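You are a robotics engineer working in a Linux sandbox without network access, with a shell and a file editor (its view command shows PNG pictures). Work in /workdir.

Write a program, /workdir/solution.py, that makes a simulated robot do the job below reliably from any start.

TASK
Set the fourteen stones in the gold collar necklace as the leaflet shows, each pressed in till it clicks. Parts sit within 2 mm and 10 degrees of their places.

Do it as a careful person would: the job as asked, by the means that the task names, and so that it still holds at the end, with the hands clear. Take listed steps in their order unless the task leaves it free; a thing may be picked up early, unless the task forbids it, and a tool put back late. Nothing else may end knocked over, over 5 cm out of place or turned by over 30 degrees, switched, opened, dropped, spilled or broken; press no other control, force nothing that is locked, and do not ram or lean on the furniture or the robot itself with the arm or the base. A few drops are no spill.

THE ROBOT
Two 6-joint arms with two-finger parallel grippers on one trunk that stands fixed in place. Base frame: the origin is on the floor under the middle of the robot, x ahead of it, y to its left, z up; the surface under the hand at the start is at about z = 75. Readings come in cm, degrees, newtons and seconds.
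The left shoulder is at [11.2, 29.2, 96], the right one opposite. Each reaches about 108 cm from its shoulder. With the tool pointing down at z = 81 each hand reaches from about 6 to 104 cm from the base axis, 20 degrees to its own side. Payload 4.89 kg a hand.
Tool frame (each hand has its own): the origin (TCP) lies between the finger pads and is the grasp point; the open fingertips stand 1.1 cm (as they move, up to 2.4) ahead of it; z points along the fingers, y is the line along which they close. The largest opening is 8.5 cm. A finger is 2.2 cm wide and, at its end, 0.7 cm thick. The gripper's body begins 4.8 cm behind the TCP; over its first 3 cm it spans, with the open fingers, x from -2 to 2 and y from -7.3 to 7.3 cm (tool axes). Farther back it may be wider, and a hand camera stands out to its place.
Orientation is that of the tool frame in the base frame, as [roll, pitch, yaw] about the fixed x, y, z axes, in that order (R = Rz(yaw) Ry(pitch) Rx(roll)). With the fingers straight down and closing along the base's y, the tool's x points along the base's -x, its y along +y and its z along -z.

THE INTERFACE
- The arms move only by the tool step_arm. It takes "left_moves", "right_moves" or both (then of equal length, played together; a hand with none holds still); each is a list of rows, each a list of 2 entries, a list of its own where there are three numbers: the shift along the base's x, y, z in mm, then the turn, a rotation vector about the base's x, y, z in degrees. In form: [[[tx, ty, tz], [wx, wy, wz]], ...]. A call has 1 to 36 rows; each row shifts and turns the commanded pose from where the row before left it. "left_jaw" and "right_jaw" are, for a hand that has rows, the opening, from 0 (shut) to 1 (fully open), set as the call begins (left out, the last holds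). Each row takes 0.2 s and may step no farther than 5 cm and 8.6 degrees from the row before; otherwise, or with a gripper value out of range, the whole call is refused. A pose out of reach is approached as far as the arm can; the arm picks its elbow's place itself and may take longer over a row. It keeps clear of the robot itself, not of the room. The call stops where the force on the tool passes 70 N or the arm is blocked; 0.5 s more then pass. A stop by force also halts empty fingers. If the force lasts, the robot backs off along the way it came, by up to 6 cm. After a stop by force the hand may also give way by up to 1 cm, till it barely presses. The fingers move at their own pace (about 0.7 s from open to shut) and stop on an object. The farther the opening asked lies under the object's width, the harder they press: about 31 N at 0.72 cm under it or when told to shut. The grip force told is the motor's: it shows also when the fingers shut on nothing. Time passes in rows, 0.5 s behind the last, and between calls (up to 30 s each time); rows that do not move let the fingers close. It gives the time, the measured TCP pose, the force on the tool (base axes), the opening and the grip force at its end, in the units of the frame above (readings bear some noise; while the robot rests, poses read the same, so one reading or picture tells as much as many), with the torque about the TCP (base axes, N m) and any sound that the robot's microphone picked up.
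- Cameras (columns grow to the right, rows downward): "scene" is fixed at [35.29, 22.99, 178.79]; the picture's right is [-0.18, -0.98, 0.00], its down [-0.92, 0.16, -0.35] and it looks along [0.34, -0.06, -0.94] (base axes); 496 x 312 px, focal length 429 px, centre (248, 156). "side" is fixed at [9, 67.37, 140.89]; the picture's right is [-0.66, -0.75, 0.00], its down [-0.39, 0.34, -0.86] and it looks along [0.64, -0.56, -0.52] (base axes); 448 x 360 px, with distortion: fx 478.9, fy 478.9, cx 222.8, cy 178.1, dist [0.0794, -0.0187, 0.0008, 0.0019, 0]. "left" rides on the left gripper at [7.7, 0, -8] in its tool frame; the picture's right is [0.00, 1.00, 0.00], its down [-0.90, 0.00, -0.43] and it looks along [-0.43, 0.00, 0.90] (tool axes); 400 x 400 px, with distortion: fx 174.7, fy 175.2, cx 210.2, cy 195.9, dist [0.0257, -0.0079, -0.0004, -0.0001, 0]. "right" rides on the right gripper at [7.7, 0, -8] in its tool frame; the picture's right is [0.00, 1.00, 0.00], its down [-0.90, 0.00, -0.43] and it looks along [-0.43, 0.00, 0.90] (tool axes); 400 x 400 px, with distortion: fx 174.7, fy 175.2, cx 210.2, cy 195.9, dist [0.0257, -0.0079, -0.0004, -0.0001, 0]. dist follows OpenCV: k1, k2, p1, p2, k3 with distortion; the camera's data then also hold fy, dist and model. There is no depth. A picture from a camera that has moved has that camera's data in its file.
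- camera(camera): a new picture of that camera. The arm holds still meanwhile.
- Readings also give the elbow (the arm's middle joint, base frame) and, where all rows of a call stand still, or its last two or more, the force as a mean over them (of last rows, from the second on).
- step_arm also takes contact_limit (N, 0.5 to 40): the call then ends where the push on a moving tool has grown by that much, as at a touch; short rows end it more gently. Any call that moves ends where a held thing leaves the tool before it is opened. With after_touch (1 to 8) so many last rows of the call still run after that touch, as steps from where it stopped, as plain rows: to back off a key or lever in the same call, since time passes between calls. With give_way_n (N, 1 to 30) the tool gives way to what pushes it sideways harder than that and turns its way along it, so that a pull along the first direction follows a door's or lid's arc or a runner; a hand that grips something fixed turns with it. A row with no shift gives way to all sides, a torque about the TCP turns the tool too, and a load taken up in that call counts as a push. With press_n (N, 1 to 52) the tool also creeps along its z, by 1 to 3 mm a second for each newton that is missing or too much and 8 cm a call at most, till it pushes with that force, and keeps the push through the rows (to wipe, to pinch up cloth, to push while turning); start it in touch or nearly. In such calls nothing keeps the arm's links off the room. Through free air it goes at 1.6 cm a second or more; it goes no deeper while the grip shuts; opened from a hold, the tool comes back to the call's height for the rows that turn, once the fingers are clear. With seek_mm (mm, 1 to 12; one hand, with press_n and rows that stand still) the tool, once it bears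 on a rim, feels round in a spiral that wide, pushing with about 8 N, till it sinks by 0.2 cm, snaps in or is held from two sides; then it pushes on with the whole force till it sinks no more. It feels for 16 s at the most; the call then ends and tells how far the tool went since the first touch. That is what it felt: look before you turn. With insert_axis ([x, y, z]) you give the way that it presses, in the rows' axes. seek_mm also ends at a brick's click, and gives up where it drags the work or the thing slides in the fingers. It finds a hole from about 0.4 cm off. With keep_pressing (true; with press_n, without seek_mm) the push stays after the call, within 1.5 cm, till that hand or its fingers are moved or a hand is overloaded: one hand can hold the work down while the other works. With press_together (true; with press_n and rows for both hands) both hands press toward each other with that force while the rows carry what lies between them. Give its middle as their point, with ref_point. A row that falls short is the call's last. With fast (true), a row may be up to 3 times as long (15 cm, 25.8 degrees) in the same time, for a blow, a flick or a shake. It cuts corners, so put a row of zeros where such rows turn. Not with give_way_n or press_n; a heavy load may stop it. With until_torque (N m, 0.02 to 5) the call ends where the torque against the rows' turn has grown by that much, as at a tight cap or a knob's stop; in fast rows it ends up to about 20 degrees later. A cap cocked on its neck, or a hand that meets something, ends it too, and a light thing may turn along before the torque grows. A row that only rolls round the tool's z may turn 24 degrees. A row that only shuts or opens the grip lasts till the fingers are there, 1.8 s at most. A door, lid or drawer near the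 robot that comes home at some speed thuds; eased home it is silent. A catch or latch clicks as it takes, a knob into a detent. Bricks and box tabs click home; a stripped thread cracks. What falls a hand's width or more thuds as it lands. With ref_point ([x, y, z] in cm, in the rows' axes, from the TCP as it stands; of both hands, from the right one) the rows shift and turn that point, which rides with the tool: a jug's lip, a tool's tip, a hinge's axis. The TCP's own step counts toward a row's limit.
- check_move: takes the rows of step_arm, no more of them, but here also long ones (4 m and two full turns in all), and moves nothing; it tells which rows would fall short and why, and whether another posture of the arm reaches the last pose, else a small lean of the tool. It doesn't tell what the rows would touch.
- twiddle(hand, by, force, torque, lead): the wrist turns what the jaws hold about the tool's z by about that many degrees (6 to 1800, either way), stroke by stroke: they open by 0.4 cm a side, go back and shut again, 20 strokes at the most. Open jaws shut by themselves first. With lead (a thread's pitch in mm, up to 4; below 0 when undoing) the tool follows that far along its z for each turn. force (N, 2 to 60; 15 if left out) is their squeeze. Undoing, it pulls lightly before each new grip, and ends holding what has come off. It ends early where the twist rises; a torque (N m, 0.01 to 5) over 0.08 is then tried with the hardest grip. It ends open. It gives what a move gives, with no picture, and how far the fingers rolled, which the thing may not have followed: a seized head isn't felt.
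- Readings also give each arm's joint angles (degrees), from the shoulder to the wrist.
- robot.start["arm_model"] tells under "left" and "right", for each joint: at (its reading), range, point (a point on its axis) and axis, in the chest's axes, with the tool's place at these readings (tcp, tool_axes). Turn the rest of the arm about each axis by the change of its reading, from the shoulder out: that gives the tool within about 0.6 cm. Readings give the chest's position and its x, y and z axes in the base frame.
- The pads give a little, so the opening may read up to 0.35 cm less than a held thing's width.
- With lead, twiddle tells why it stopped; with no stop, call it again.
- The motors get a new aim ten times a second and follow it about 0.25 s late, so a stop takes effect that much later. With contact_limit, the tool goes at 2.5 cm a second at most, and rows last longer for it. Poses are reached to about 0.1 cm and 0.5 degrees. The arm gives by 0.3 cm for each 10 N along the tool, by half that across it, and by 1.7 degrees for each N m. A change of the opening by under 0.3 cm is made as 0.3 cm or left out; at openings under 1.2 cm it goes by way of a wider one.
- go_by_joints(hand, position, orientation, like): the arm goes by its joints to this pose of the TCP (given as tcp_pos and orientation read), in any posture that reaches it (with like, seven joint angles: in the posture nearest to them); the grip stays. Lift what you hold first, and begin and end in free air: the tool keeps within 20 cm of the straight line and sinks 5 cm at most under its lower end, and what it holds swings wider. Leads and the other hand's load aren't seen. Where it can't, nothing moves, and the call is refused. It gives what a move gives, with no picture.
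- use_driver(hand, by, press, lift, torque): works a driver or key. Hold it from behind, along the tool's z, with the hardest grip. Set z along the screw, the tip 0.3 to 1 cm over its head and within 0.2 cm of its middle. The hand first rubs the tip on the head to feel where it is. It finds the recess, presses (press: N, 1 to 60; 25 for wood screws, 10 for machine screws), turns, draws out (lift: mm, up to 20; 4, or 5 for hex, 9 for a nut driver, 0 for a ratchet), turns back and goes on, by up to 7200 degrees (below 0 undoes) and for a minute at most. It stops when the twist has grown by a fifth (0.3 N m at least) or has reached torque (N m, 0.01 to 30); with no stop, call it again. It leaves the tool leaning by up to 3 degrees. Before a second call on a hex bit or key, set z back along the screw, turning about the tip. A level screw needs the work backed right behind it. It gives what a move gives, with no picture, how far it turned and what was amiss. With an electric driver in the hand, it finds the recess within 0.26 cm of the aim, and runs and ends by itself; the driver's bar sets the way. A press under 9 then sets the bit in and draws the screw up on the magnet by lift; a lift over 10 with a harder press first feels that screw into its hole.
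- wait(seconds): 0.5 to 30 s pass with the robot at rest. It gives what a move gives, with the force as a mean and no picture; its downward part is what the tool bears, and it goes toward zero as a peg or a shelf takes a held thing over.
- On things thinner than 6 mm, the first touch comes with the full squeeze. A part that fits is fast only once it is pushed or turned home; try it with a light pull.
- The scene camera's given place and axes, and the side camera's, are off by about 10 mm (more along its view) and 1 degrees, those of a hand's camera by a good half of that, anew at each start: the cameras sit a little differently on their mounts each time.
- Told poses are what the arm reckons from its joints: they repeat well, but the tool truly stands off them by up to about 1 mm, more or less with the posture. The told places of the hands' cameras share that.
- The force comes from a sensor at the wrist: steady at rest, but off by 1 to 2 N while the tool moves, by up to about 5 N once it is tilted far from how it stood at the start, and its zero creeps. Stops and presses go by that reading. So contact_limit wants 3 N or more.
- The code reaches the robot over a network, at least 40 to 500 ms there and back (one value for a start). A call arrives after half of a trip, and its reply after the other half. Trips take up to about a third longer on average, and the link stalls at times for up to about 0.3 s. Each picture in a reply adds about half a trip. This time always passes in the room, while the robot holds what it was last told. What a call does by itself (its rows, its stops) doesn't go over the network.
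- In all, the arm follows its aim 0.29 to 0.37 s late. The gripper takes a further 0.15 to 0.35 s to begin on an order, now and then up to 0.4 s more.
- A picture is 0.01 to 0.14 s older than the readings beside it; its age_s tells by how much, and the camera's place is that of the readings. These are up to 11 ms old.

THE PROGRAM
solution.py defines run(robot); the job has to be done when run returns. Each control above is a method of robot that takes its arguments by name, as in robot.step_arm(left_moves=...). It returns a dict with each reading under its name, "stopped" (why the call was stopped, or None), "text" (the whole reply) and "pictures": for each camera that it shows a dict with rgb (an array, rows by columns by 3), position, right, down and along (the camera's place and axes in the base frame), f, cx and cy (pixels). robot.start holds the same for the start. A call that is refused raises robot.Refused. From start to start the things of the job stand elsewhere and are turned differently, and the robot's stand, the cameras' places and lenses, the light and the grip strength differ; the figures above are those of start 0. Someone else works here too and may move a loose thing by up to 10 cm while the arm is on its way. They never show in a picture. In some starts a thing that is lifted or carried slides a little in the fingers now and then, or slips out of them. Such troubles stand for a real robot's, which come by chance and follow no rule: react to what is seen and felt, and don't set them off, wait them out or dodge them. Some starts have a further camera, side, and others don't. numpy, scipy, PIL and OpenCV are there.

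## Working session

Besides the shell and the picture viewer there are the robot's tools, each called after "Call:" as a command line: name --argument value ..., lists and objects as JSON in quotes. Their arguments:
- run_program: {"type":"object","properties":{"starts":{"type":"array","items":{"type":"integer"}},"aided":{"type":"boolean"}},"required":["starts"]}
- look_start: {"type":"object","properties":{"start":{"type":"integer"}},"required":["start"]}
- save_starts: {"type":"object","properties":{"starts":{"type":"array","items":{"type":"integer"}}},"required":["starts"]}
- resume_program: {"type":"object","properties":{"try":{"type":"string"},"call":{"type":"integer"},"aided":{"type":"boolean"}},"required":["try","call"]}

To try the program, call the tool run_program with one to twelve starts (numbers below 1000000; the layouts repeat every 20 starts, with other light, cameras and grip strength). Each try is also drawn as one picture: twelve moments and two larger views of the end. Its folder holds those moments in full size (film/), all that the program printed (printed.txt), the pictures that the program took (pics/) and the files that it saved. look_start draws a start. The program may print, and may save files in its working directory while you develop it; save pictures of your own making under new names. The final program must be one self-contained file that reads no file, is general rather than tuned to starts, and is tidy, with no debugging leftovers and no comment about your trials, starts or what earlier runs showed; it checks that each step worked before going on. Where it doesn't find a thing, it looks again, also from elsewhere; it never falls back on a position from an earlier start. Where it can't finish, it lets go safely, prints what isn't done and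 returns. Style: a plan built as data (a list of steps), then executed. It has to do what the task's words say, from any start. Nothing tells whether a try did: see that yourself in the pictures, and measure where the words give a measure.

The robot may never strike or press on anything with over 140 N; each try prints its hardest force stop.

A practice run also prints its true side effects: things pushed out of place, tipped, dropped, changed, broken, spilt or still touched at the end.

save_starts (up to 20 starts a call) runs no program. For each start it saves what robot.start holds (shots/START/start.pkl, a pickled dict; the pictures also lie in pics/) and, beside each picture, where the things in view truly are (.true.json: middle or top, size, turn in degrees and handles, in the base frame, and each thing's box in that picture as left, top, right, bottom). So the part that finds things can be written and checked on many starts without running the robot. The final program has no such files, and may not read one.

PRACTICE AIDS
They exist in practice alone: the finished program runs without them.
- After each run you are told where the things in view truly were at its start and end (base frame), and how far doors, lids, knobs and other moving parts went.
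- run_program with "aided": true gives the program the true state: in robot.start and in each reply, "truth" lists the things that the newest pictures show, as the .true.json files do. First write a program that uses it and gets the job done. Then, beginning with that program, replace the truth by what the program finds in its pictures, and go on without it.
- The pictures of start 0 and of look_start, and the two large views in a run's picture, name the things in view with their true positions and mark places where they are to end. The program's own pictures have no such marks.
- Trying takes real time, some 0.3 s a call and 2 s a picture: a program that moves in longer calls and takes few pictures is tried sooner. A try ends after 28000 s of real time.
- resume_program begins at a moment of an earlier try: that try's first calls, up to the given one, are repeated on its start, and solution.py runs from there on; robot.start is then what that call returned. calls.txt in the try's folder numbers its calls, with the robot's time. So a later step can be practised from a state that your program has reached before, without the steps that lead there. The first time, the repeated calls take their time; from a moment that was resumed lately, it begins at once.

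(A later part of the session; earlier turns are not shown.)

Call:
run_program --starts '[1200,2341,3462,4583,5604,6725,7846,8967,9088,10109,11230,12351]'

```text
start 1200: the program ran to its end; ended at 548 s after 290 calls; force stops 0; side effects: none; picture: runs/014_start1200/film.png
truly, at the start (base frame, cm): purple oblong stone middle [71.7, -7.5, 78.1], turned -79.0 degrees; pink round stone middle [76.7, 23.5, 78.1], turned -109.0 degrees; pink round stone middle [76.7, -7.5, 78.1], turned -95.0 degrees; teal square stone middle [66.7, 23.5, 78.1], turned -57.0 degrees; teal square stone middle [61.7, -7.5, 78.1], turned -62.0 degrees; yellow round stone middle [75.2, -13.0, 78.1], turned -66.0 degrees; yellow round stone middle [71.7, 23.5, 78.1], turned -98.0 degrees; teal teardrop stone middle [64.2, 29.0, 78.1], turned -91.0 degrees; purple oval stone middle [64.2, -13.0, 78.1], turned -78.0 degrees; purple oval stone middle [75.2, 29.0, 78.1], turned -121.0 degrees; pink teardrop stone middle [61.7, 23.5, 78.1], turned -86.0 degrees; pink teardrop stone middle [69.7, -13.0, 78.1], turned -106.0 degrees; teal oval stone middle [69.7, 29.0, 78.1], turned -63.0 degrees; teal oval stone middle [66.7, -7.5, 78.1], turned -121.0 degrees; thank you card middle [70.0, 42.5, 75.0], turned -94.0 degrees; order slip middle [64.5, 57.0, 75.0], turned -90.0 degrees
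truly, at the end (base frame, cm): purple oblong stone middle [65.5, 8.0, 78.3], turned -90.0 degrees; pink round stone middle [66.2, 11.6, 78.3], turned -119.0 degrees; pink round stone middle [66.2, 4.4, 78.3], turned -90.0 degrees; teal square stone middle [68.3, 14.4, 78.3], turned 0.0 degrees; teal square stone middle [68.3, 1.5, 78.3], turned -180.0 degrees; yellow round stone middle [71.3, 0.0, 78.3], turned 180.0 degrees; yellow round stone middle [71.3, 16.0, 78.3], turned -1.0 degrees; teal teardrop stone middle [61.6, 8.0, 78.3], turned -90.0 degrees; purple oval stone middle [62.1, 4.4, 78.3], turned -91.0 degrees; purple oval stone middle [62.1, 11.6, 78.3], turned -89.0 degrees; pink teardrop stone middle [63.7, 14.8, 78.3], turned -90.0 degrees; pink teardrop stone middle [63.7, 1.2, 78.3], turned -90.0 degrees; teal oval stone middle [66.2, 17.4, 78.3], turned -90.0 degrees; teal oval stone middle [66.2, -1.4, 78.3], turned -91.0 degrees; scarf middle [51.4, -49.4, 77.3], its own corners [[48.5, -52.1, 75.5], [43.5, -58.0, 79.7], [44.7, -40.8, 75.0], [54.9, -39.1, 75.0]], 23% lying open; bracelet sleeve middle [69.6, -41.5, 75.6], turned -90.0 degrees
truly, parts that move: label printer power button slides from 0 (shut) to 2 (open) mm: -0 at the start, -0 to -0 on the way, -0 at the end
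All fourteen stones are set.

start 2341: the program ran to its end; ended at 538 s after 294 calls; force stops 0; side effects: none; picture: runs/014_start2341/film.png
truly, at the start (base frame, cm): purple oblong stone middle [71.7, -22.5, 78.1], turned -79.0 degrees; pink round stone middle [76.7, 8.5, 78.1], turned -109.0 degrees; pink round stone middle [76.7, -22.5, 78.1], turned -95.0 degrees; teal square stone middle [66.7, 8.5, 78.1], turned -57.0 degrees; teal square stone middle [61.7, -22.5, 78.1], turned -62.0 degrees; yellow round stone middle [75.2, -28.0, 78.1], turned -66.0 degrees; yellow round stone middle [71.7, 8.5, 78.1], turned -98.0 degrees; teal teardrop stone middle [64.2, 14.0, 78.1], turned -91.0 degrees; purple oval stone middle [64.2, -28.0, 78.1], turned -78.0 degrees; purple oval stone middle [75.2, 14.0, 78.1], turned -121.0 degrees; pink teardrop stone middle [61.7, 8.5, 78.1], turned -86.0 degrees; pink teardrop stone middle [69.7, -28.0, 78.1], turned -106.0 degrees; teal oval stone middle [69.7, 14.0, 78.1], turned -63.0 degrees; teal oval stone middle [66.7, -22.5, 78.1], turned -121.0 degrees; thank you card middle [70.0, 27.5, 75.0], turned -94.0 degrees; order slip middle [64.5, 42.0, 75.0], turned -90.0 degrees
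truly, at the end (base frame, cm): purple oblong stone middle [65.5, -7.0, 78.3], turned -90.0 degrees; pink round stone middle [66.2, -3.4, 78.3], turned -120.0 degrees; pink round stone middle [66.2, -10.6, 78.3], turned -90.0 degrees; teal square stone middle [68.3, -0.6, 78.3], turned 0.0 degrees; teal square stone middle [68.3, -13.5, 78.3], turned -180.0 degrees; yellow round stone middle [71.3, -15.0, 78.3], turned 180.0 degrees; yellow round stone middle [71.3, 1.0, 78.3], turned 0.0 degrees; teal teardrop stone middle [61.6, -7.0, 78.3], turned -92.0 degrees; purple oval stone middle [62.1, -10.6, 78.3], turned -93.0 degrees; purple oval stone middle [62.1, -3.4, 78.3], turned -88.0 degrees; pink teardrop stone middle [63.7, -0.2, 78.3], turned -92.0 degrees; pink teardrop stone middle [63.7, -13.8, 78.3], turned -90.0 degrees; teal oval stone middle [66.2, 2.4, 78.3], turned -90.0 degrees; teal oval stone middle [66.2, -16.4, 78.3], turned -91.0 degrees; order slip middle [64.5, 42.0, 75.0], turned -90.0 degrees; scarf middle [51.4, -64.4, 77.3], its own corners [[48.5, -67.1, 75.5], [43.5, -73.0, 79.7], [44.7, -55.8, 75.0], [54.8, -54.1, 75.0]], 23% lying open
truly, parts that move: label printer power button slides from 0 (shut) to 2 (open) mm: -0 at the start, -0 to -0 on the way, -0 at the end
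All fourteen stones are set.

start 3462: the program ran to its end; ended at 643 s after 305 calls; force stops 0; side effects: none; picture: runs/014_start3462/film.png
truly, at the start (base frame, cm): purple oblong stone middle [66.7, -27.5, 78.1], turned -79.0 degrees; pink round stone middle [71.7, 3.5, 78.1], turned -109.0 degrees; pink round stone middle [71.7, -27.5, 78.1], turned -95.0 degrees; teal square stone middle [61.7, 3.5, 78.1], turned -57.0 degrees; teal square stone middle [56.7, -27.5, 78.1], turned -62.0 degrees; yellow round stone middle [70.2, -33.0, 78.1], turned -66.0 degrees; yellow round stone middle [66.7, 3.5, 78.1], turned -98.0 degrees; teal teardrop stone middle [59.2, 9.0, 78.1], turned -91.0 degrees; purple oval stone middle [59.2, -33.0, 78.1], turned -78.0 degrees; purple oval stone middle [70.2, 9.0, 78.1], turned -121.0 degrees; pink teardrop stone middle [56.7, 3.5, 78.1], turned -86.0 degrees; pink teardrop stone middle [64.7, -33.0, 78.1], turned -106.0 degrees; teal oval stone middle [64.7, 9.0, 78.1], turned -63.0 degrees; teal oval stone middle [61.7, -27.5, 78.1], turned -121.0 degrees; necklace frame middle [64.3, -12.0, 77.8], turned -90.0 degrees; thank you card middle [65.0, 22.5, 75.0], turned -94.0 degrees
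truly, at the end (base frame, cm): purple oblong stone middle [60.5, -12.0, 78.3], turned -91.0 degrees; pink round stone middle [61.2, -8.4, 78.3], turned -120.0 degrees; pink round stone middle [61.2, -15.6, 78.3], turned -91.0 degrees; teal square stone middle [63.3, -5.6, 78.3], turned 0.0 degrees; teal square stone middle [63.3, -18.5, 78.3], turned 179.0 degrees; yellow round stone middle [66.3, -20.0, 78.3], turned -180.0 degrees; yellow round stone middle [66.3, -4.0, 78.3], turned -1.0 degrees; teal teardrop stone middle [56.6, -12.0, 78.3], turned -91.0 degrees; purple oval stone middle [57.2, -15.6, 78.3], turned -92.0 degrees; purple oval stone middle [57.2, -8.4, 78.3], turned -89.0 degrees; pink teardrop stone middle [58.8, -5.2, 78.3], turned -90.0 degrees; pink teardrop stone middle [58.7, -18.8, 78.3], turned -89.0 degrees; teal oval stone middle [61.2, -2.6, 78.3], turned -90.0 degrees; teal oval stone middle [61.2, -21.4, 78.3], turned -91.0 degrees; order slip middle [59.5, 37.0, 75.0], turned -90.0 degrees; padded mailer middle [63.0, -47.0, 75.7], turned -88.0 degrees
truly, parts that move: label printer power button slides from 0 (shut) to 2 (open) mm: -0 at the start, -0 to -0 on the way, -0 at the end
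All fourteen stones are set.

start 4583: the program ran to its end; ended at 632 s after 305 calls; force stops 0; side effects: none; picture: runs/014_start4583/film.png
truly, at the start (base frame, cm): purple oblong stone middle [61.7, -22.5, 78.1], turned -79.0 degrees; pink round stone middle [66.7, 8.5, 78.1], turned -109.0 degrees; pink round stone middle [66.7, -22.5, 78.1], turned -95.0 degrees; teal square stone middle [56.7, 8.5, 78.1], turned -57.0 degrees; teal square stone middle [51.7, -22.5, 78.1], turned -62.0 degrees; yellow round stone middle [65.2, -28.0, 78.1], turned -66.0 degrees; yellow round stone middle [61.7, 8.5, 78.1], turned -98.0 degrees; teal teardrop stone middle [54.2, 14.0, 78.1], turned -91.0 degrees; purple oval stone middle [54.2, -28.0, 78.1], turned -78.0 degrees; purple oval stone middle [65.2, 14.0, 78.1], turned -121.0 degrees; pink teardrop stone middle [51.7, 8.5, 78.1], turned -86.0 degrees; pink teardrop stone middle [59.7, -28.0, 78.1], turned -106.0 degrees; teal oval stone middle [59.7, 14.0, 78.1], turned -63.0 degrees; teal oval stone middle [56.7, -22.5, 78.1], turned -121.0 degrees; necklace frame middle [59.3, -7.0, 77.8], turned -90.0 degrees; code scanner power button middle [88.0, 13.0, 101.4], slid to -0.0 (shut 0.0, open 0.2)
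truly, at the end (base frame, cm): purple oblong stone middle [55.5, -7.0, 78.3], turned -90.0 degrees; pink round stone middle [56.3, -3.4, 78.3], turned -120.0 degrees; pink round stone middle [56.2, -10.6, 78.3], turned -90.0 degrees; teal square stone middle [58.3, -0.5, 78.3], turned 89.0 degrees; teal square stone middle [58.3, -13.5, 78.3], turned 180.0 degrees; yellow round stone middle [61.3, -15.0, 78.3], turned 180.0 degrees; yellow round stone middle [61.3, 1.0, 78.3], turned -1.0 degrees; teal teardrop stone middle [51.6, -7.0, 78.3], turned -92.0 degrees; purple oval stone middle [52.1, -10.6, 78.3], turned -91.0 degrees; purple oval stone middle [52.2, -3.4, 78.3], turned -90.0 degrees; pink teardrop stone middle [53.8, -0.2, 78.3], turned -92.0 degrees; pink teardrop stone middle [53.7, -13.8, 78.3], turned -91.0 degrees; teal oval stone middle [56.2, 2.4, 78.3], turned -90.0 degrees; teal oval stone middle [56.2, -16.4, 78.3], turned -90.0 degrees; order slip middle [54.5, 42.0, 75.0], turned -90.0 degrees; padded mailer middle [58.0, -42.0, 75.7], turned -88.0 degrees
truly, parts that move: code scanner power button slides from 0 (shut) to 2 (open) mm: -0 at the start, -0 to -0 on the way, -0 at the end; label printer power button slides from 0 (shut) to 2 (open) mm: -0 at the start, -0 to -0 on the way, -0 at the end
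All fourteen stones are set.

start 5604: the program ran to its end; ended at 542 s after 294 calls; force stops 0; side effects: none; picture: runs/014_start5604/film.png
truly, at the start (base frame, cm): purple oblong stone middle [61.7, -7.5, 78.1], turned -79.0 degrees; pink round stone middle [66.7, 23.5, 78.1], turned -109.0 degrees; pink round stone middle [66.7, -7.5, 78.1], turned -95.0 degrees; teal square stone middle [56.7, 23.5, 78.1], turned -57.0 degrees; teal square stone middle [51.7, -7.5, 78.1], turned -62.0 degrees; yellow round stone middle [65.2, -13.0, 78.1], turned -66.0 degrees; yellow round stone middle [61.7, 23.5, 78.1], turned -98.0 degrees; teal teardrop stone middle [54.2, 29.0, 78.1], turned -91.0 degrees; purple oval stone middle [54.2, -13.0, 78.1], turned -78.0 degrees; purple oval stone middle [65.2, 29.0, 78.1], turned -121.0 degrees; pink teardrop stone middle [51.7, 23.5, 78.1], turned -86.0 degrees; pink teardrop stone middle [59.7, -13.0, 78.1], turned -106.0 degrees; teal oval stone middle [59.7, 29.0, 78.1], turned -63.0 degrees; teal oval stone middle [56.7, -7.5, 78.1], turned -121.0 degrees; necklace frame middle [59.4, 8.0, 77.8], turned -90.0 degrees; necklace board middle [59.2, 8.0, 76.7], turned -90.0 degrees
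truly, at the end (base frame, cm): purple oblong stone middle [55.5, 8.0, 78.3], turned -89.0 degrees; pink round stone middle [56.2, 11.6, 78.3], turned -118.0 degrees; pink round stone middle [56.2, 4.4, 78.3], turned -90.0 degrees; teal square stone middle [58.3, 14.5, 78.3], turned -1.0 degrees; teal square stone middle [58.3, 1.5, 78.3], turned -180.0 degrees; yellow round stone middle [61.3, 0.0, 78.3], turned 180.0 degrees; yellow round stone middle [61.3, 16.0, 78.3], turned 0.0 degrees; teal teardrop stone middle [51.6, 8.0, 78.3], turned -88.0 degrees; purple oval stone middle [52.1, 4.4, 78.3], turned -91.0 degrees; purple oval stone middle [52.2, 11.6, 78.3], turned -90.0 degrees; pink teardrop stone middle [53.8, 14.8, 78.3], turned -90.0 degrees; pink teardrop stone middle [53.7, 1.2, 78.3], turned -89.0 degrees; teal oval stone middle [56.2, 17.4, 78.3], turned -90.0 degrees; teal oval stone middle [56.2, -1.4, 78.3], turned -91.0 degrees; scarf middle [41.4, -49.4, 77.3], its own corners [[38.5, -52.1, 75.5], [33.5, -58.0, 79.7], [34.7, -40.8, 75.0], [44.9, -39.1, 75.0]], 23% lying open; bracelet sleeve middle [59.6, -41.5, 75.6], turned -90.0 degrees
truly, parts that move: label printer power button slides from 0 (shut) to 2 (open) mm: -0 at the start, -0 to -0 on the way, -0 at the end
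All fourteen stones are set.

start 6725: the program ran to its end; ended at 525 s after 288 calls; force stops 0; side effects: none; picture: runs/014_start6725/film.png
truly, at the start (base frame, cm): purple oblong stone middle [76.7, -22.5, 78.1], turned -79.0 degrees; pink round stone middle [81.7, 8.5, 78.1], turned -109.0 degrees; pink round stone middle [81.7, -22.5, 78.1], turned -95.0 degrees; teal square stone middle [71.7, 8.5, 78.1], turned -57.0 degrees; teal square stone middle [66.7, -22.5, 78.1], turned -62.0 degrees; yellow round stone middle [80.2, -28.0, 78.1], turned -66.0 degrees; yellow round stone middle [76.7, 8.5, 78.1], turned -98.0 degrees; teal teardrop stone middle [69.2, 14.0, 78.1], turned -91.0 degrees; purple oval stone middle [69.2, -28.0, 78.1], turned -78.0 degrees; purple oval stone middle [80.2, 14.0, 78.1], turned -121.0 degrees; pink teardrop stone middle [66.7, 8.5, 78.1], turned -86.0 degrees; pink teardrop stone middle [74.7, -28.0, 78.1], turned -106.0 degrees; teal oval stone middle [74.7, 14.0, 78.1], turned -63.0 degrees; teal oval stone middle [71.7, -22.5, 78.1], turned -121.0 degrees; necklace frame middle [74.3, -7.0, 77.8], turned -90.0 degrees; order slip middle [69.5, 42.0, 75.0], turned -90.0 degrees
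truly, at the end (base frame, cm): purple oblong stone middle [70.5, -7.0, 78.3], turned -90.0 degrees; pink round stone middle [71.2, -3.4, 78.3], turned -120.0 degrees; pink round stone middle [71.2, -10.6, 78.3], turned -90.0 degrees; teal square stone middle [73.3, -0.6, 78.3], turned 0.0 degrees; teal square stone middle [73.3, -13.5, 78.3], turned -180.0 degrees; yellow round stone middle [76.3, -15.1, 78.3], turned -180.0 degrees; yellow round stone middle [76.3, 1.0, 78.3], turned -1.0 degrees; teal teardrop stone middle [66.6, -7.0, 78.3], turned -91.0 degrees; purple oval stone middle [67.1, -10.6, 78.3], turned -90.0 degrees; purple oval stone middle [67.1, -3.4, 78.3], turned -89.0 degrees; pink teardrop stone middle [68.7, -0.2, 78.3], turned -90.0 degrees; pink teardrop stone middle [68.7, -13.8, 78.3], turned -90.0 degrees; teal oval stone middle [71.2, 2.4, 78.3], turned -90.0 degrees; teal oval stone middle [71.2, -16.4, 78.3], turned -91.0 degrees; scarf middle [56.4, -64.4, 77.3], its own corners [[53.5, -67.1, 75.5], [48.5, -73.0, 79.7], [49.7, -55.8, 75.0], [59.8, -54.1, 75.0]], 23% lying open; order slip middle [69.5, 42.0, 75.0], turned -90.0 degrees
truly, parts that move: label printer power button slides from 0 (shut) to 2 (open) mm: -0 at the start, -0 to -0 on the way, -0 at the end
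All fourteen stones are set.

start 7846: the program ran to its end; ended at 563 s after 299 calls; force stops 0; side effects: none; picture: runs/014_start7846/film.png
truly, at the start (base frame, cm): purple oblong stone middle [61.7, -12.5, 78.1], turned -79.0 degrees; pink round stone middle [66.7, 18.5, 78.1], turned -109.0 degrees; pink round stone middle [66.7, -12.5, 78.1], turned -95.0 degrees; teal square stone middle [56.7, 18.5, 78.1], turned -57.0 degrees; teal square stone middle [51.7, -12.5, 78.1], turned -62.0 degrees; yellow round stone middle [65.2, -18.0, 78.1], turned -66.0 degrees; yellow round stone middle [61.7, 18.5, 78.1], turned -98.0 degrees; teal teardrop stone middle [54.2, 24.0, 78.1], turned -90.0 degrees; purple oval stone middle [54.2, -18.0, 78.1], turned -78.0 degrees; purple oval stone middle [65.2, 24.0, 78.1], turned -121.0 degrees; pink teardrop stone middle [51.7, 18.5, 78.1], turned -86.0 degrees; pink teardrop stone middle [59.7, -18.0, 78.1], turned -106.0 degrees; teal oval stone middle [59.7, 24.0, 78.1], turned -63.0 degrees; teal oval stone middle [56.7, -12.5, 78.1], turned -121.0 degrees; eyelet press lever middle [81.8, 60.0, 100.5], turned to -0.0 degrees (shut 0.0, open 50.0); hang tag middle [67.0, 50.0, 75.0], turned -85.0 degrees
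truly, at the end (base frame, cm): purple oblong stone middle [55.5, 3.0, 78.3], turned -90.0 degrees; pink round stone middle [56.2, 6.6, 78.3], turned -120.0 degrees; pink round stone middle [56.3, -0.6, 78.3], turned -90.0 degrees; teal square stone middle [58.3, 9.5, 78.3], turned 0.0 degrees; teal square stone middle [58.3, -3.5, 78.3], turned -180.0 degrees; yellow round stone middle [61.3, -5.0, 78.3], turned -180.0 degrees; yellow round stone middle [61.3, 11.0, 78.3], turned 0.0 degrees; teal teardrop stone middle [51.6, 3.0, 78.3], turned -90.0 degrees; purple oval stone middle [52.2, -0.6, 78.3], turned -92.0 degrees; purple oval stone middle [52.1, 6.6, 78.3], turned -90.0 degrees; pink teardrop stone middle [53.7, 9.8, 78.3], turned -91.0 degrees; pink teardrop stone middle [53.8, -3.8, 78.3], turned -90.0 degrees; teal oval stone middle [56.2, 12.4, 78.3], turned -88.0 degrees; teal oval stone middle [56.3, -6.4, 78.3], turned -92.0 degrees; scarf middle [41.5, -54.3, 77.3], its own corners [[38.5, -57.0, 75.5], [33.5, -63.0, 79.7], [34.7, -45.8, 75.0], [44.9, -44.0, 75.0]], 23% lying open; bracelet sleeve middle [59.6, -46.5, 75.6], turned -90.0 degrees
truly, parts that move: eyelet press lever turns from 0 (shut) to 50 (open) degrees: -0 at the start, -0 to -0 on the way, -0 at the end; label printer power button slides from 0 (shut) to 2 (open) mm: -0 at the start, -0 to -0 on the way, -0 at the end
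All fourteen stones are set.

start 8967: the program ran to its end; ended at 571 s after 286 calls; force stops 0; side effects: none; picture: runs/014_start8967/film.png
truly, at the start (base frame, cm): purple oblong stone middle [61.7, -22.5, 78.1], turned -79.0 degrees; pink round stone middle [66.7, 8.5, 78.1], turned -109.0 degrees; pink round stone middle [66.7, -22.5, 78.1], turned -95.0 degrees; teal square stone middle [56.7, 8.5, 78.1], turned -57.0 degrees; teal square stone middle [51.7, -22.5, 78.1], turned -62.0 degrees; yellow round stone middle [65.2, -28.0, 78.1], turned -66.0 degrees; yellow round stone middle [61.7, 8.5, 78.1], turned -98.0 degrees; teal teardrop stone middle [54.2, 14.0, 78.1], turned -91.0 degrees; purple oval stone middle [54.2, -28.0, 78.1], turned -78.0 degrees; purple oval stone middle [65.2, 14.0, 78.1], turned -121.0 degrees; pink teardrop stone middle [51.7, 8.5, 78.1], turned -86.0 degrees; pink teardrop stone middle [59.7, -28.0, 78.1], turned -106.0 degrees; teal oval stone middle [59.7, 14.0, 78.1], turned -63.0 degrees; teal oval stone middle [56.7, -22.5, 78.1], turned -121.0 degrees; eyelet press lever middle [81.8, 50.0, 100.5], turned to -0.0 degrees (shut 0.0, open 50.0); necklace leaflet middle [82.8, -28.3, 93.5], turned -90.0 degrees
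truly, at the end (base frame, cm): purple oblong stone middle [55.5, -7.0, 78.3], turned -91.0 degrees; pink round stone middle [56.3, -3.4, 78.3], turned -120.0 degrees; pink round stone middle [56.2, -10.6, 78.3], turned -93.0 degrees; teal square stone middle [58.4, -0.5, 78.3], turned -1.0 degrees; teal square stone middle [58.3, -13.4, 78.3], turned 179.0 degrees; yellow round stone middle [61.2, -15.0, 78.3], turned -178.0 degrees; yellow round stone middle [61.4, 1.0, 78.3], turned -1.0 degrees; teal teardrop stone middle [51.6, -6.9, 78.3], turned -90.0 degrees; purple oval stone middle [52.1, -10.5, 78.3], turned -90.0 degrees; purple oval stone middle [52.2, -3.3, 78.3], turned -89.0 degrees; pink teardrop stone middle [53.8, -0.1, 78.3], turned -90.0 degrees; pink teardrop stone middle [53.7, -13.8, 78.3], turned -91.0 degrees; teal oval stone middle [56.3, 2.4, 78.3], turned -89.0 degrees; teal oval stone middle [56.1, -16.3, 78.3], turned -92.0 degrees; order slip middle [54.5, 42.0, 75.0], turned -90.0 degrees; padded mailer middle [58.0, -42.0, 75.7], turned -88.0 degrees
truly, parts that move: eyelet press lever turns from 0 (shut) to 50 (open) degrees: -0 at the start, -0 to -0 on the way, -0 at the end; label printer power button slides from 0 (shut) to 2 (open) mm: -0 at the start, -0 to -0 on the way, -0 at the end
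All fourteen stones are set.

start 9088: the program ran to its end; ended at 554 s after 298 calls; force stops 0; side effects: none; picture: runs/014_start9088/film.png
truly, at the start (base frame, cm): purple oblong stone middle [66.7, -22.5, 78.1], turned -79.0 degrees; pink round stone middle [71.7, 8.5, 78.1], turned -109.0 degrees; pink round stone middle [71.7, -22.5, 78.1], turned -95.0 degrees; teal square stone middle [61.7, 8.5, 78.1], turned -57.0 degrees; teal square stone middle [56.7, -22.5, 78.1], turned -62.0 degrees; yellow round stone middle [70.2, -28.0, 78.1], turned -66.0 degrees; yellow round stone middle [66.7, 8.5, 78.1], turned -98.0 degrees; teal teardrop stone middle [59.2, 14.0, 78.1], turned -91.0 degrees; purple oval stone middle [59.2, -28.0, 78.1], turned -78.0 degrees; purple oval stone middle [70.2, 14.0, 78.1], turned -121.0 degrees; pink teardrop stone middle [56.7, 8.5, 78.1], turned -86.0 degrees; pink teardrop stone middle [64.7, -28.0, 78.1], turned -106.0 degrees; teal oval stone middle [64.7, 14.0, 78.1], turned -63.0 degrees; teal oval stone middle [61.7, -22.5, 78.1], turned -121.0 degrees; eyelet press lever middle [86.8, 50.0, 100.5], turned to -0.0 degrees (shut 0.0, open 50.0); thank you card middle [65.0, 27.5, 75.0], turned -94.0 degrees
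truly, at the end (base frame, cm): purple oblong stone middle [60.5, -7.0, 78.3], turned -89.0 degrees; pink round stone middle [61.2, -3.4, 78.3], turned -121.0 degrees; pink round stone middle [61.2, -10.6, 78.3], turned -89.0 degrees; teal square stone middle [63.3, -0.6, 78.3], turned 0.0 degrees; teal square stone middle [63.3, -13.5, 78.3], turned -180.0 degrees; yellow round stone middle [66.3, -15.1, 78.3], turned -180.0 degrees; yellow round stone middle [66.3, 1.0, 78.3], turned 0.0 degrees; teal teardrop stone middle [56.6, -7.0, 78.3], turned -91.0 degrees; purple oval stone middle [57.2, -10.6, 78.3], turned -90.0 degrees; purple oval stone middle [57.2, -3.5, 78.3], turned -90.0 degrees; pink teardrop stone middle [58.7, -0.2, 78.3], turned -90.0 degrees; pink teardrop stone middle [58.7, -13.9, 78.3], turned -91.0 degrees; teal oval stone middle [61.2, 2.3, 78.3], turned -89.0 degrees; teal oval stone middle [61.2, -16.4, 78.3], turned -90.0 degrees; order slip middle [59.5, 42.0, 75.0], turned -90.0 degrees; padded mailer middle [63.0, -42.0, 75.7], turned -88.0 degrees
truly, parts that move: eyelet press lever turns from 0 (shut) to 50 (open) degrees: -0 at the start, -0 to -0 on the way, -0 at the end; label printer power button slides from 0 (shut) to 2 (open) mm: -0 at the start, -0 to -0 on the way, -0 at the end
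All fourteen stones are set.

start 10109: the program ran to its end; ended at 538 s after 296 calls; force stops 0; side effects: none; picture: runs/014_start10109/film.png
truly, at the start (base frame, cm): purple oblong stone middle [61.7, -12.5, 78.1], turned -79.0 degrees; pink round stone middle [66.7, 18.5, 78.1], turned -109.0 degrees; pink round stone middle [66.7, -12.5, 78.1], turned -95.0 degrees; teal square stone middle [56.7, 18.5, 78.1], turned -57.0 degrees; teal square stone middle [51.7, -12.5, 78.1], turned -62.0 degrees; yellow round stone middle [65.2, -18.0, 78.1], turned -66.0 degrees; yellow round stone middle [61.7, 18.5, 78.1], turned -98.0 degrees; teal teardrop stone middle [54.2, 24.0, 78.1], turned -91.0 degrees; purple oval stone middle [54.2, -18.0, 78.1], turned -78.0 degrees; purple oval stone middle [65.2, 24.0, 78.1], turned -121.0 degrees; pink teardrop stone middle [51.7, 18.5, 78.1], turned -86.0 degrees; pink teardrop stone middle [59.7, -18.0, 78.1], turned -106.0 degrees; teal oval stone middle [59.7, 24.0, 78.1], turned -63.0 degrees; teal oval stone middle [56.7, -12.5, 78.1], turned -121.0 degrees; eyelet press lever middle [81.8, 60.0, 100.5], turned to -0.0 degrees (shut 0.0, open 50.0); thank you card middle [60.0, 37.5, 75.0], turned -94.0 degrees
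truly, at the end (base frame, cm): purple oblong stone middle [55.5, 3.0, 78.3], turned -90.0 degrees; pink round stone middle [56.3, 6.6, 78.3], turned -121.0 degrees; pink round stone middle [56.2, -0.6, 78.3], turned -92.0 degrees; teal square stone middle [58.3, 9.5, 78.3], turned 0.0 degrees; teal square stone middle [58.3, -3.4, 78.3], turned 180.0 degrees; yellow round stone middle [61.3, -5.0, 78.3], turned 180.0 degrees; yellow round stone middle [61.3, 11.0, 78.3], turned -2.0 degrees; teal teardrop stone middle [51.6, 3.1, 78.3], turned -90.0 degrees; purple oval stone middle [52.1, -0.5, 78.3], turned -92.0 degrees; purple oval stone middle [52.2, 6.6, 78.3], turned -90.0 degrees; pink teardrop stone middle [53.8, 9.9, 78.3], turned -90.0 degrees; pink teardrop stone middle [53.7, -3.8, 78.3], turned -91.0 degrees; teal oval stone middle [56.3, 12.4, 78.3], turned -90.0 degrees; teal oval stone middle [56.1, -6.4, 78.3], turned -93.0 degrees; scarf middle [41.4, -54.4, 77.3], its own corners [[38.5, -57.1, 75.5], [33.5, -63.0, 79.7], [34.7, -45.8, 75.0], [44.9, -44.1, 75.0]], 23% lying open; bracelet sleeve middle [59.6, -46.5, 75.6], turned -90.0 degrees
truly, parts that move: eyelet press lever turns from 0 (shut) to 50 (open) degrees: -0 at the start, -0 to -0 on the way, -0 at the end; label printer power button slides from 0 (shut) to 2 (open) mm: -0 at the start, -0 to -0 on the way, -0 at the end
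All fourteen stones are set.

start 11230: the program ran to its end; ended at 566 s after 291 calls; force stops 0; side effects: none; picture: runs/014_start11230/film.png
truly, at the start (base frame, cm): purple oblong stone middle [61.7, -22.5, 78.1], turned -79.0 degrees; pink round stone middle [66.7, 8.5, 78.1], turned -109.0 degrees; pink round stone middle [66.7, -22.5, 78.1], turned -95.0 degrees; teal square stone middle [56.7, 8.5, 78.1], turned -57.0 degrees; teal square stone middle [51.7, -22.5, 78.1], turned -62.0 degrees; yellow round stone middle [65.2, -28.0, 78.1], turned -66.0 degrees; yellow round stone middle [61.7, 8.5, 78.1], turned -98.0 degrees; teal teardrop stone middle [54.2, 14.0, 78.1], turned -91.0 degrees; purple oval stone middle [54.2, -28.0, 78.1], turned -78.0 degrees; purple oval stone middle [65.2, 14.0, 78.1], turned -121.0 degrees; pink teardrop stone middle [51.7, 8.5, 78.1], turned -86.0 degrees; pink teardrop stone middle [59.7, -28.0, 78.1], turned -106.0 degrees; teal oval stone middle [59.7, 14.0, 78.1], turned -63.0 degrees; teal oval stone middle [56.7, -22.5, 78.1], turned -121.0 degrees; eyelet press lever middle [81.8, 50.0, 100.5], turned to -0.0 degrees (shut 0.0, open 50.0); tape roll middle [87.3, -23.0, 123.2], turned -91.0 degrees
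truly, at the end (base frame, cm): purple oblong stone middle [55.5, -7.0, 78.3], turned -90.0 degrees; pink round stone middle [56.2, -3.4, 78.3], turned -120.0 degrees; pink round stone middle [56.2, -10.6, 78.3], turned -90.0 degrees; teal square stone middle [58.3, -0.6, 78.3], turned 0.0 degrees; teal square stone middle [58.3, -13.5, 78.3], turned 180.0 degrees; yellow round stone middle [61.3, -15.0, 78.3], turned -179.0 degrees; yellow round stone middle [61.3, 1.0, 78.3], turned 0.0 degrees; teal teardrop stone middle [51.6, -7.0, 78.3], turned -91.0 degrees; purple oval stone middle [52.2, -10.6, 78.3], turned -91.0 degrees; purple oval stone middle [52.1, -3.4, 78.3], turned -90.0 degrees; pink teardrop stone middle [53.7, -0.2, 78.3], turned -90.0 degrees; pink teardrop stone middle [53.8, -13.8, 78.3], turned -92.0 degrees; teal oval stone middle [56.2, 2.3, 78.3], turned -90.0 degrees; teal oval stone middle [56.2, -16.4, 78.3], turned -90.0 degrees; order slip middle [54.5, 42.0, 75.0], turned -90.0 degrees; padded mailer middle [58.0, -42.0, 75.7], turned -88.0 degrees
truly, parts that move: eyelet press lever turns from 0 (shut) to 50 (open) degrees: -0 at the start, -0 to -0 on the way, -0 at the end; label printer power button slides from 0 (shut) to 2 (open) mm: -0 at the start, -0 to -0 on the way, -0 at the end
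All fourteen stones are set.

start 12351: the program ran to its end; ended at 522 s after 295 calls; force stops 0; side effects: none; picture: runs/014_start12351/film.png
truly, at the start (base frame, cm): purple oblong stone middle [61.7, -12.5, 78.1], turned -79.0 degrees; pink round stone middle [66.7, 18.5, 78.1], turned -109.0 degrees; pink round stone middle [66.7, -12.5, 78.1], turned -95.0 degrees; teal square stone middle [56.7, 18.5, 78.1], turned -57.0 degrees; teal square stone middle [51.7, -12.5, 78.1], turned -62.0 degrees; yellow round stone middle [65.2, -18.0, 78.1], turned -66.0 degrees; yellow round stone middle [61.7, 18.5, 78.1], turned -98.0 degrees; teal teardrop stone middle [54.2, 24.0, 78.1], turned -91.0 degrees; purple oval stone middle [54.2, -18.0, 78.1], turned -78.0 degrees; purple oval stone middle [65.2, 24.0, 78.1], turned -121.0 degrees; pink teardrop stone middle [51.7, 18.5, 78.1], turned -86.0 degrees; pink teardrop stone middle [59.7, -18.0, 78.1], turned -106.0 degrees; teal oval stone middle [59.7, 24.0, 78.1], turned -63.0 degrees; teal oval stone middle [56.7, -12.5, 78.1], turned -121.0 degrees; eyelet press lever middle [81.8, 60.0, 100.5], turned to -0.0 degrees (shut 0.0, open 50.0); necklace frame middle [59.4, 3.0, 77.8], turned -90.0 degrees
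truly, at the end (base frame, cm): purple oblong stone middle [55.5, 3.0, 78.3], turned -90.0 degrees; pink round stone middle [56.2, 6.6, 78.3], turned -120.0 degrees; pink round stone middle [56.2, -0.6, 78.3], turned -89.0 degrees; teal square stone middle [58.3, 9.5, 78.3], turned 0.0 degrees; teal square stone middle [58.3, -3.5, 78.3], turned 180.0 degrees; yellow round stone middle [61.3, -5.0, 78.3], turned 180.0 degrees; yellow round stone middle [61.3, 11.0, 78.3], turned -1.0 degrees; teal teardrop stone middle [51.6, 3.0, 78.3], turned -90.0 degrees; purple oval stone middle [52.2, -0.6, 78.3], turned -91.0 degrees; purple oval stone middle [52.1, 6.5, 78.3], turned -90.0 degrees; pink teardrop stone middle [53.8, 9.8, 78.3], turned -90.0 degrees; pink teardrop stone middle [53.7, -3.8, 78.3], turned -88.0 degrees; teal oval stone middle [56.2, 12.4, 78.3], turned -90.0 degrees; teal oval stone middle [56.2, -6.4, 78.3], turned -92.0 degrees; scarf middle [41.4, -54.4, 77.3], its own corners [[38.5, -57.1, 75.5], [33.5, -63.0, 79.7], [34.7, -45.8, 75.0], [44.9, -44.1, 75.0]], 23% lying open; bracelet sleeve middle [59.6, -46.5, 75.6], turned -90.0 degrees
truly, parts that move: eyelet press lever turns from 0 (shut) to 50 (open) degrees: -0 at the start, -0 to -0 on the way, -0 at the end; label printer power button slides from 0 (shut) to 2 (open) mm: -0 at the start, -0 to -0 on the way, -0 at the end
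All fourteen stones are set.
```

```bash
cd /workdir && md5sum solution.py && ls runs/014_start4583 && sed -n '44,50p' runs/014_start4583/calls.txt | cut -c1-210; for d in runs/014*; do f=$d/calls.txt; echo "${d#runs/014_} left:$(grep -c 'left the tool' $f) pop:$(grep -c 'pop' $f) snap:$(grep -c 'snap' $f) seek:$(grep -c 'seek\|it sank' $f) cam:$(grep -c camera $f) blocked:$(grep -c 'blocked\|thud' $f)"; done
```

```text
779e888cbfee653b7e6e232a5eb8b411  solution.py
calls.txt
film
film.png
pics
printed.txt
solution.py
44 92.0 s step_arm
45 92.3 s camera
46 94.2 s step_arm
47 96.1 s step_arm
48 98.3 s step_arm
49 100.9 s step_arm
50 102.9 s step_arm
start10109 left:0 pop:0 snap:0 seek:0 cam:41 blocked:0
start11230 left:0 pop:0 snap:0 seek:0 cam:41 blocked:0
start1200 left:0 pop:0 snap:0 seek:0 cam:41 blocked:0
start12351 left:0 pop:0 snap:0 seek:0 cam:41 blocked:0
start2341 left:0 pop:0 snap:0 seek:0 cam:41 blocked:0
start3462 left:0 pop:0 snap:0 seek:0 cam:47 blocked:0
start4583 left:0 pop:0 snap:0 seek:0 cam:47 blocked:0
start5604 left:0 pop:0 snap:0 seek:0 cam:41 blocked:0
start6725 left:0 pop:0 snap:0 seek:0 cam:41 blocked:0
start7846 left:0 pop:0 snap:0 seek:0 cam:41 blocked:0
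start8967 left:0 pop:0 snap:0 seek:0 cam:41 blocked:0
start9088 left:0 pop:0 snap:0 seek:0 cam:41 blocked:0
```

View /workdir/runs/014_start4583/film.png

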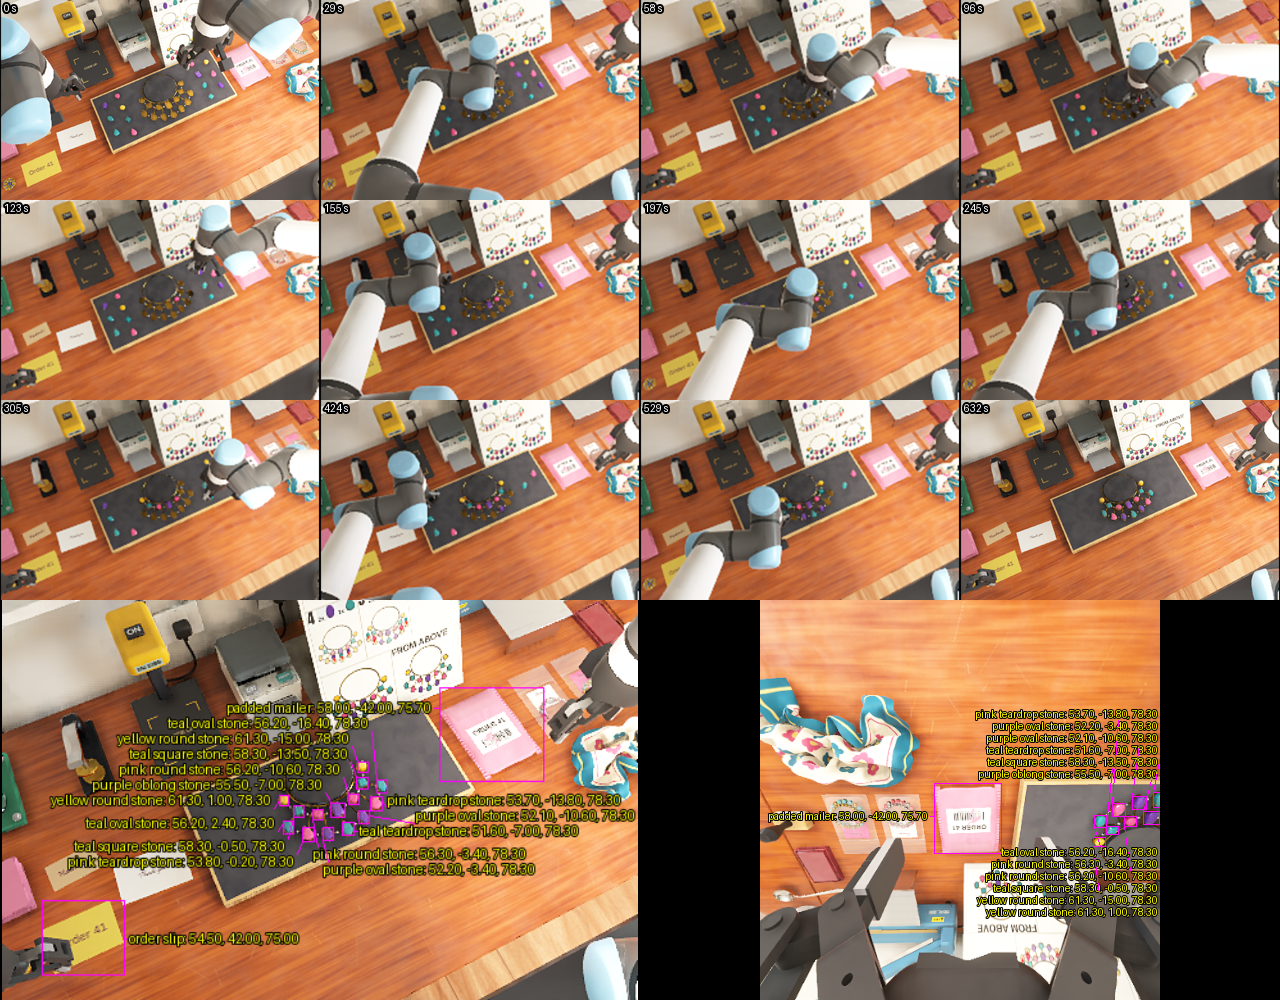

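```bash
cd /workdir && md5sum solution.py && python3 - <<'E'
import glob,cv2,numpy as np
rows=[]
for s in (3462,4583):
    d='runs/014_start%d'%s
    cams=[int(l.split()[0]) for l in open(d+'/calls.txt') if 'camera' in l]
    P=sorted(p for p in glob.glob(d+'/pics/*') if p.endswith(('png','jpg')))
    print(s,cams,len(P),P[:5],P[-1])
    P=[p for p in P if '/000_' not in p]
    k=next(i for i in range(12,len(cams)-5) if cams[i+4]-cams[i]<=9)
    print(k,cams[k])
    if len(P)==len(cams):
        ims=[]
        for j in (5,11,k-2,k-1,k):
            m=cv2.resize(cv2.imread(P[j])[::-1,::-1],(280,280),interpolation=cv2.INTER_AREA); cv2.putText(m,'%d:%d'%(s,cams[j]),(3,14),0,.5,(0,255,0)); ims.append(m)
        rows.append(np.hstack(ims))
if rows: cv2.imwrite('v/b.png',np.vstack(rows))
E
```

```text
779e888cbfee653b7e6e232a5eb8b411  solution.py
3462 [3, 5, 7, 9, 11, 18, 22, 24, 26, 28, 30, 37, 39, 45, 56, 62, 76, 82, 93, 95, 97, 99, 101, 103, 105, 112, 123, 129, 144, 150, 161, 167, 179, 185, 198, 204, 215, 221, 232, 238, 251, 257, 270, 276, 287, 293, 304] 51 ['runs/014_start3462/pics/000_left.png', 'runs/014_start3462/pics/000_right.png', 'runs/014_start3462/pics/000_scene.png', 'runs/014_start3462/pics/000_side.png', 'runs/014_start3462/pics/004_left.png'] runs/014_start3462/pics/351_right.png
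18 93
4583 [3, 5, 7, 9, 11, 18, 22, 24, 26, 28, 30, 37, 39, 45, 56, 62, 75, 81, 92, 94, 96, 98, 100, 102, 104, 111, 124, 130, 144, 150, 162, 168, 180, 186, 199, 205, 216, 223, 234, 240, 251, 257, 270, 276, 287, 293, 304] 51 ['runs/014_start4583/pics/000_left.png', 'runs/014_start4583/pics/000_right.png', 'runs/014_start4583/pics/000_scene.png', 'runs/014_start4583/pics/000_side.png', 'runs/014_start4583/pics/004_left.png'] runs/014_start4583/pics/351_right.png
18 92
```

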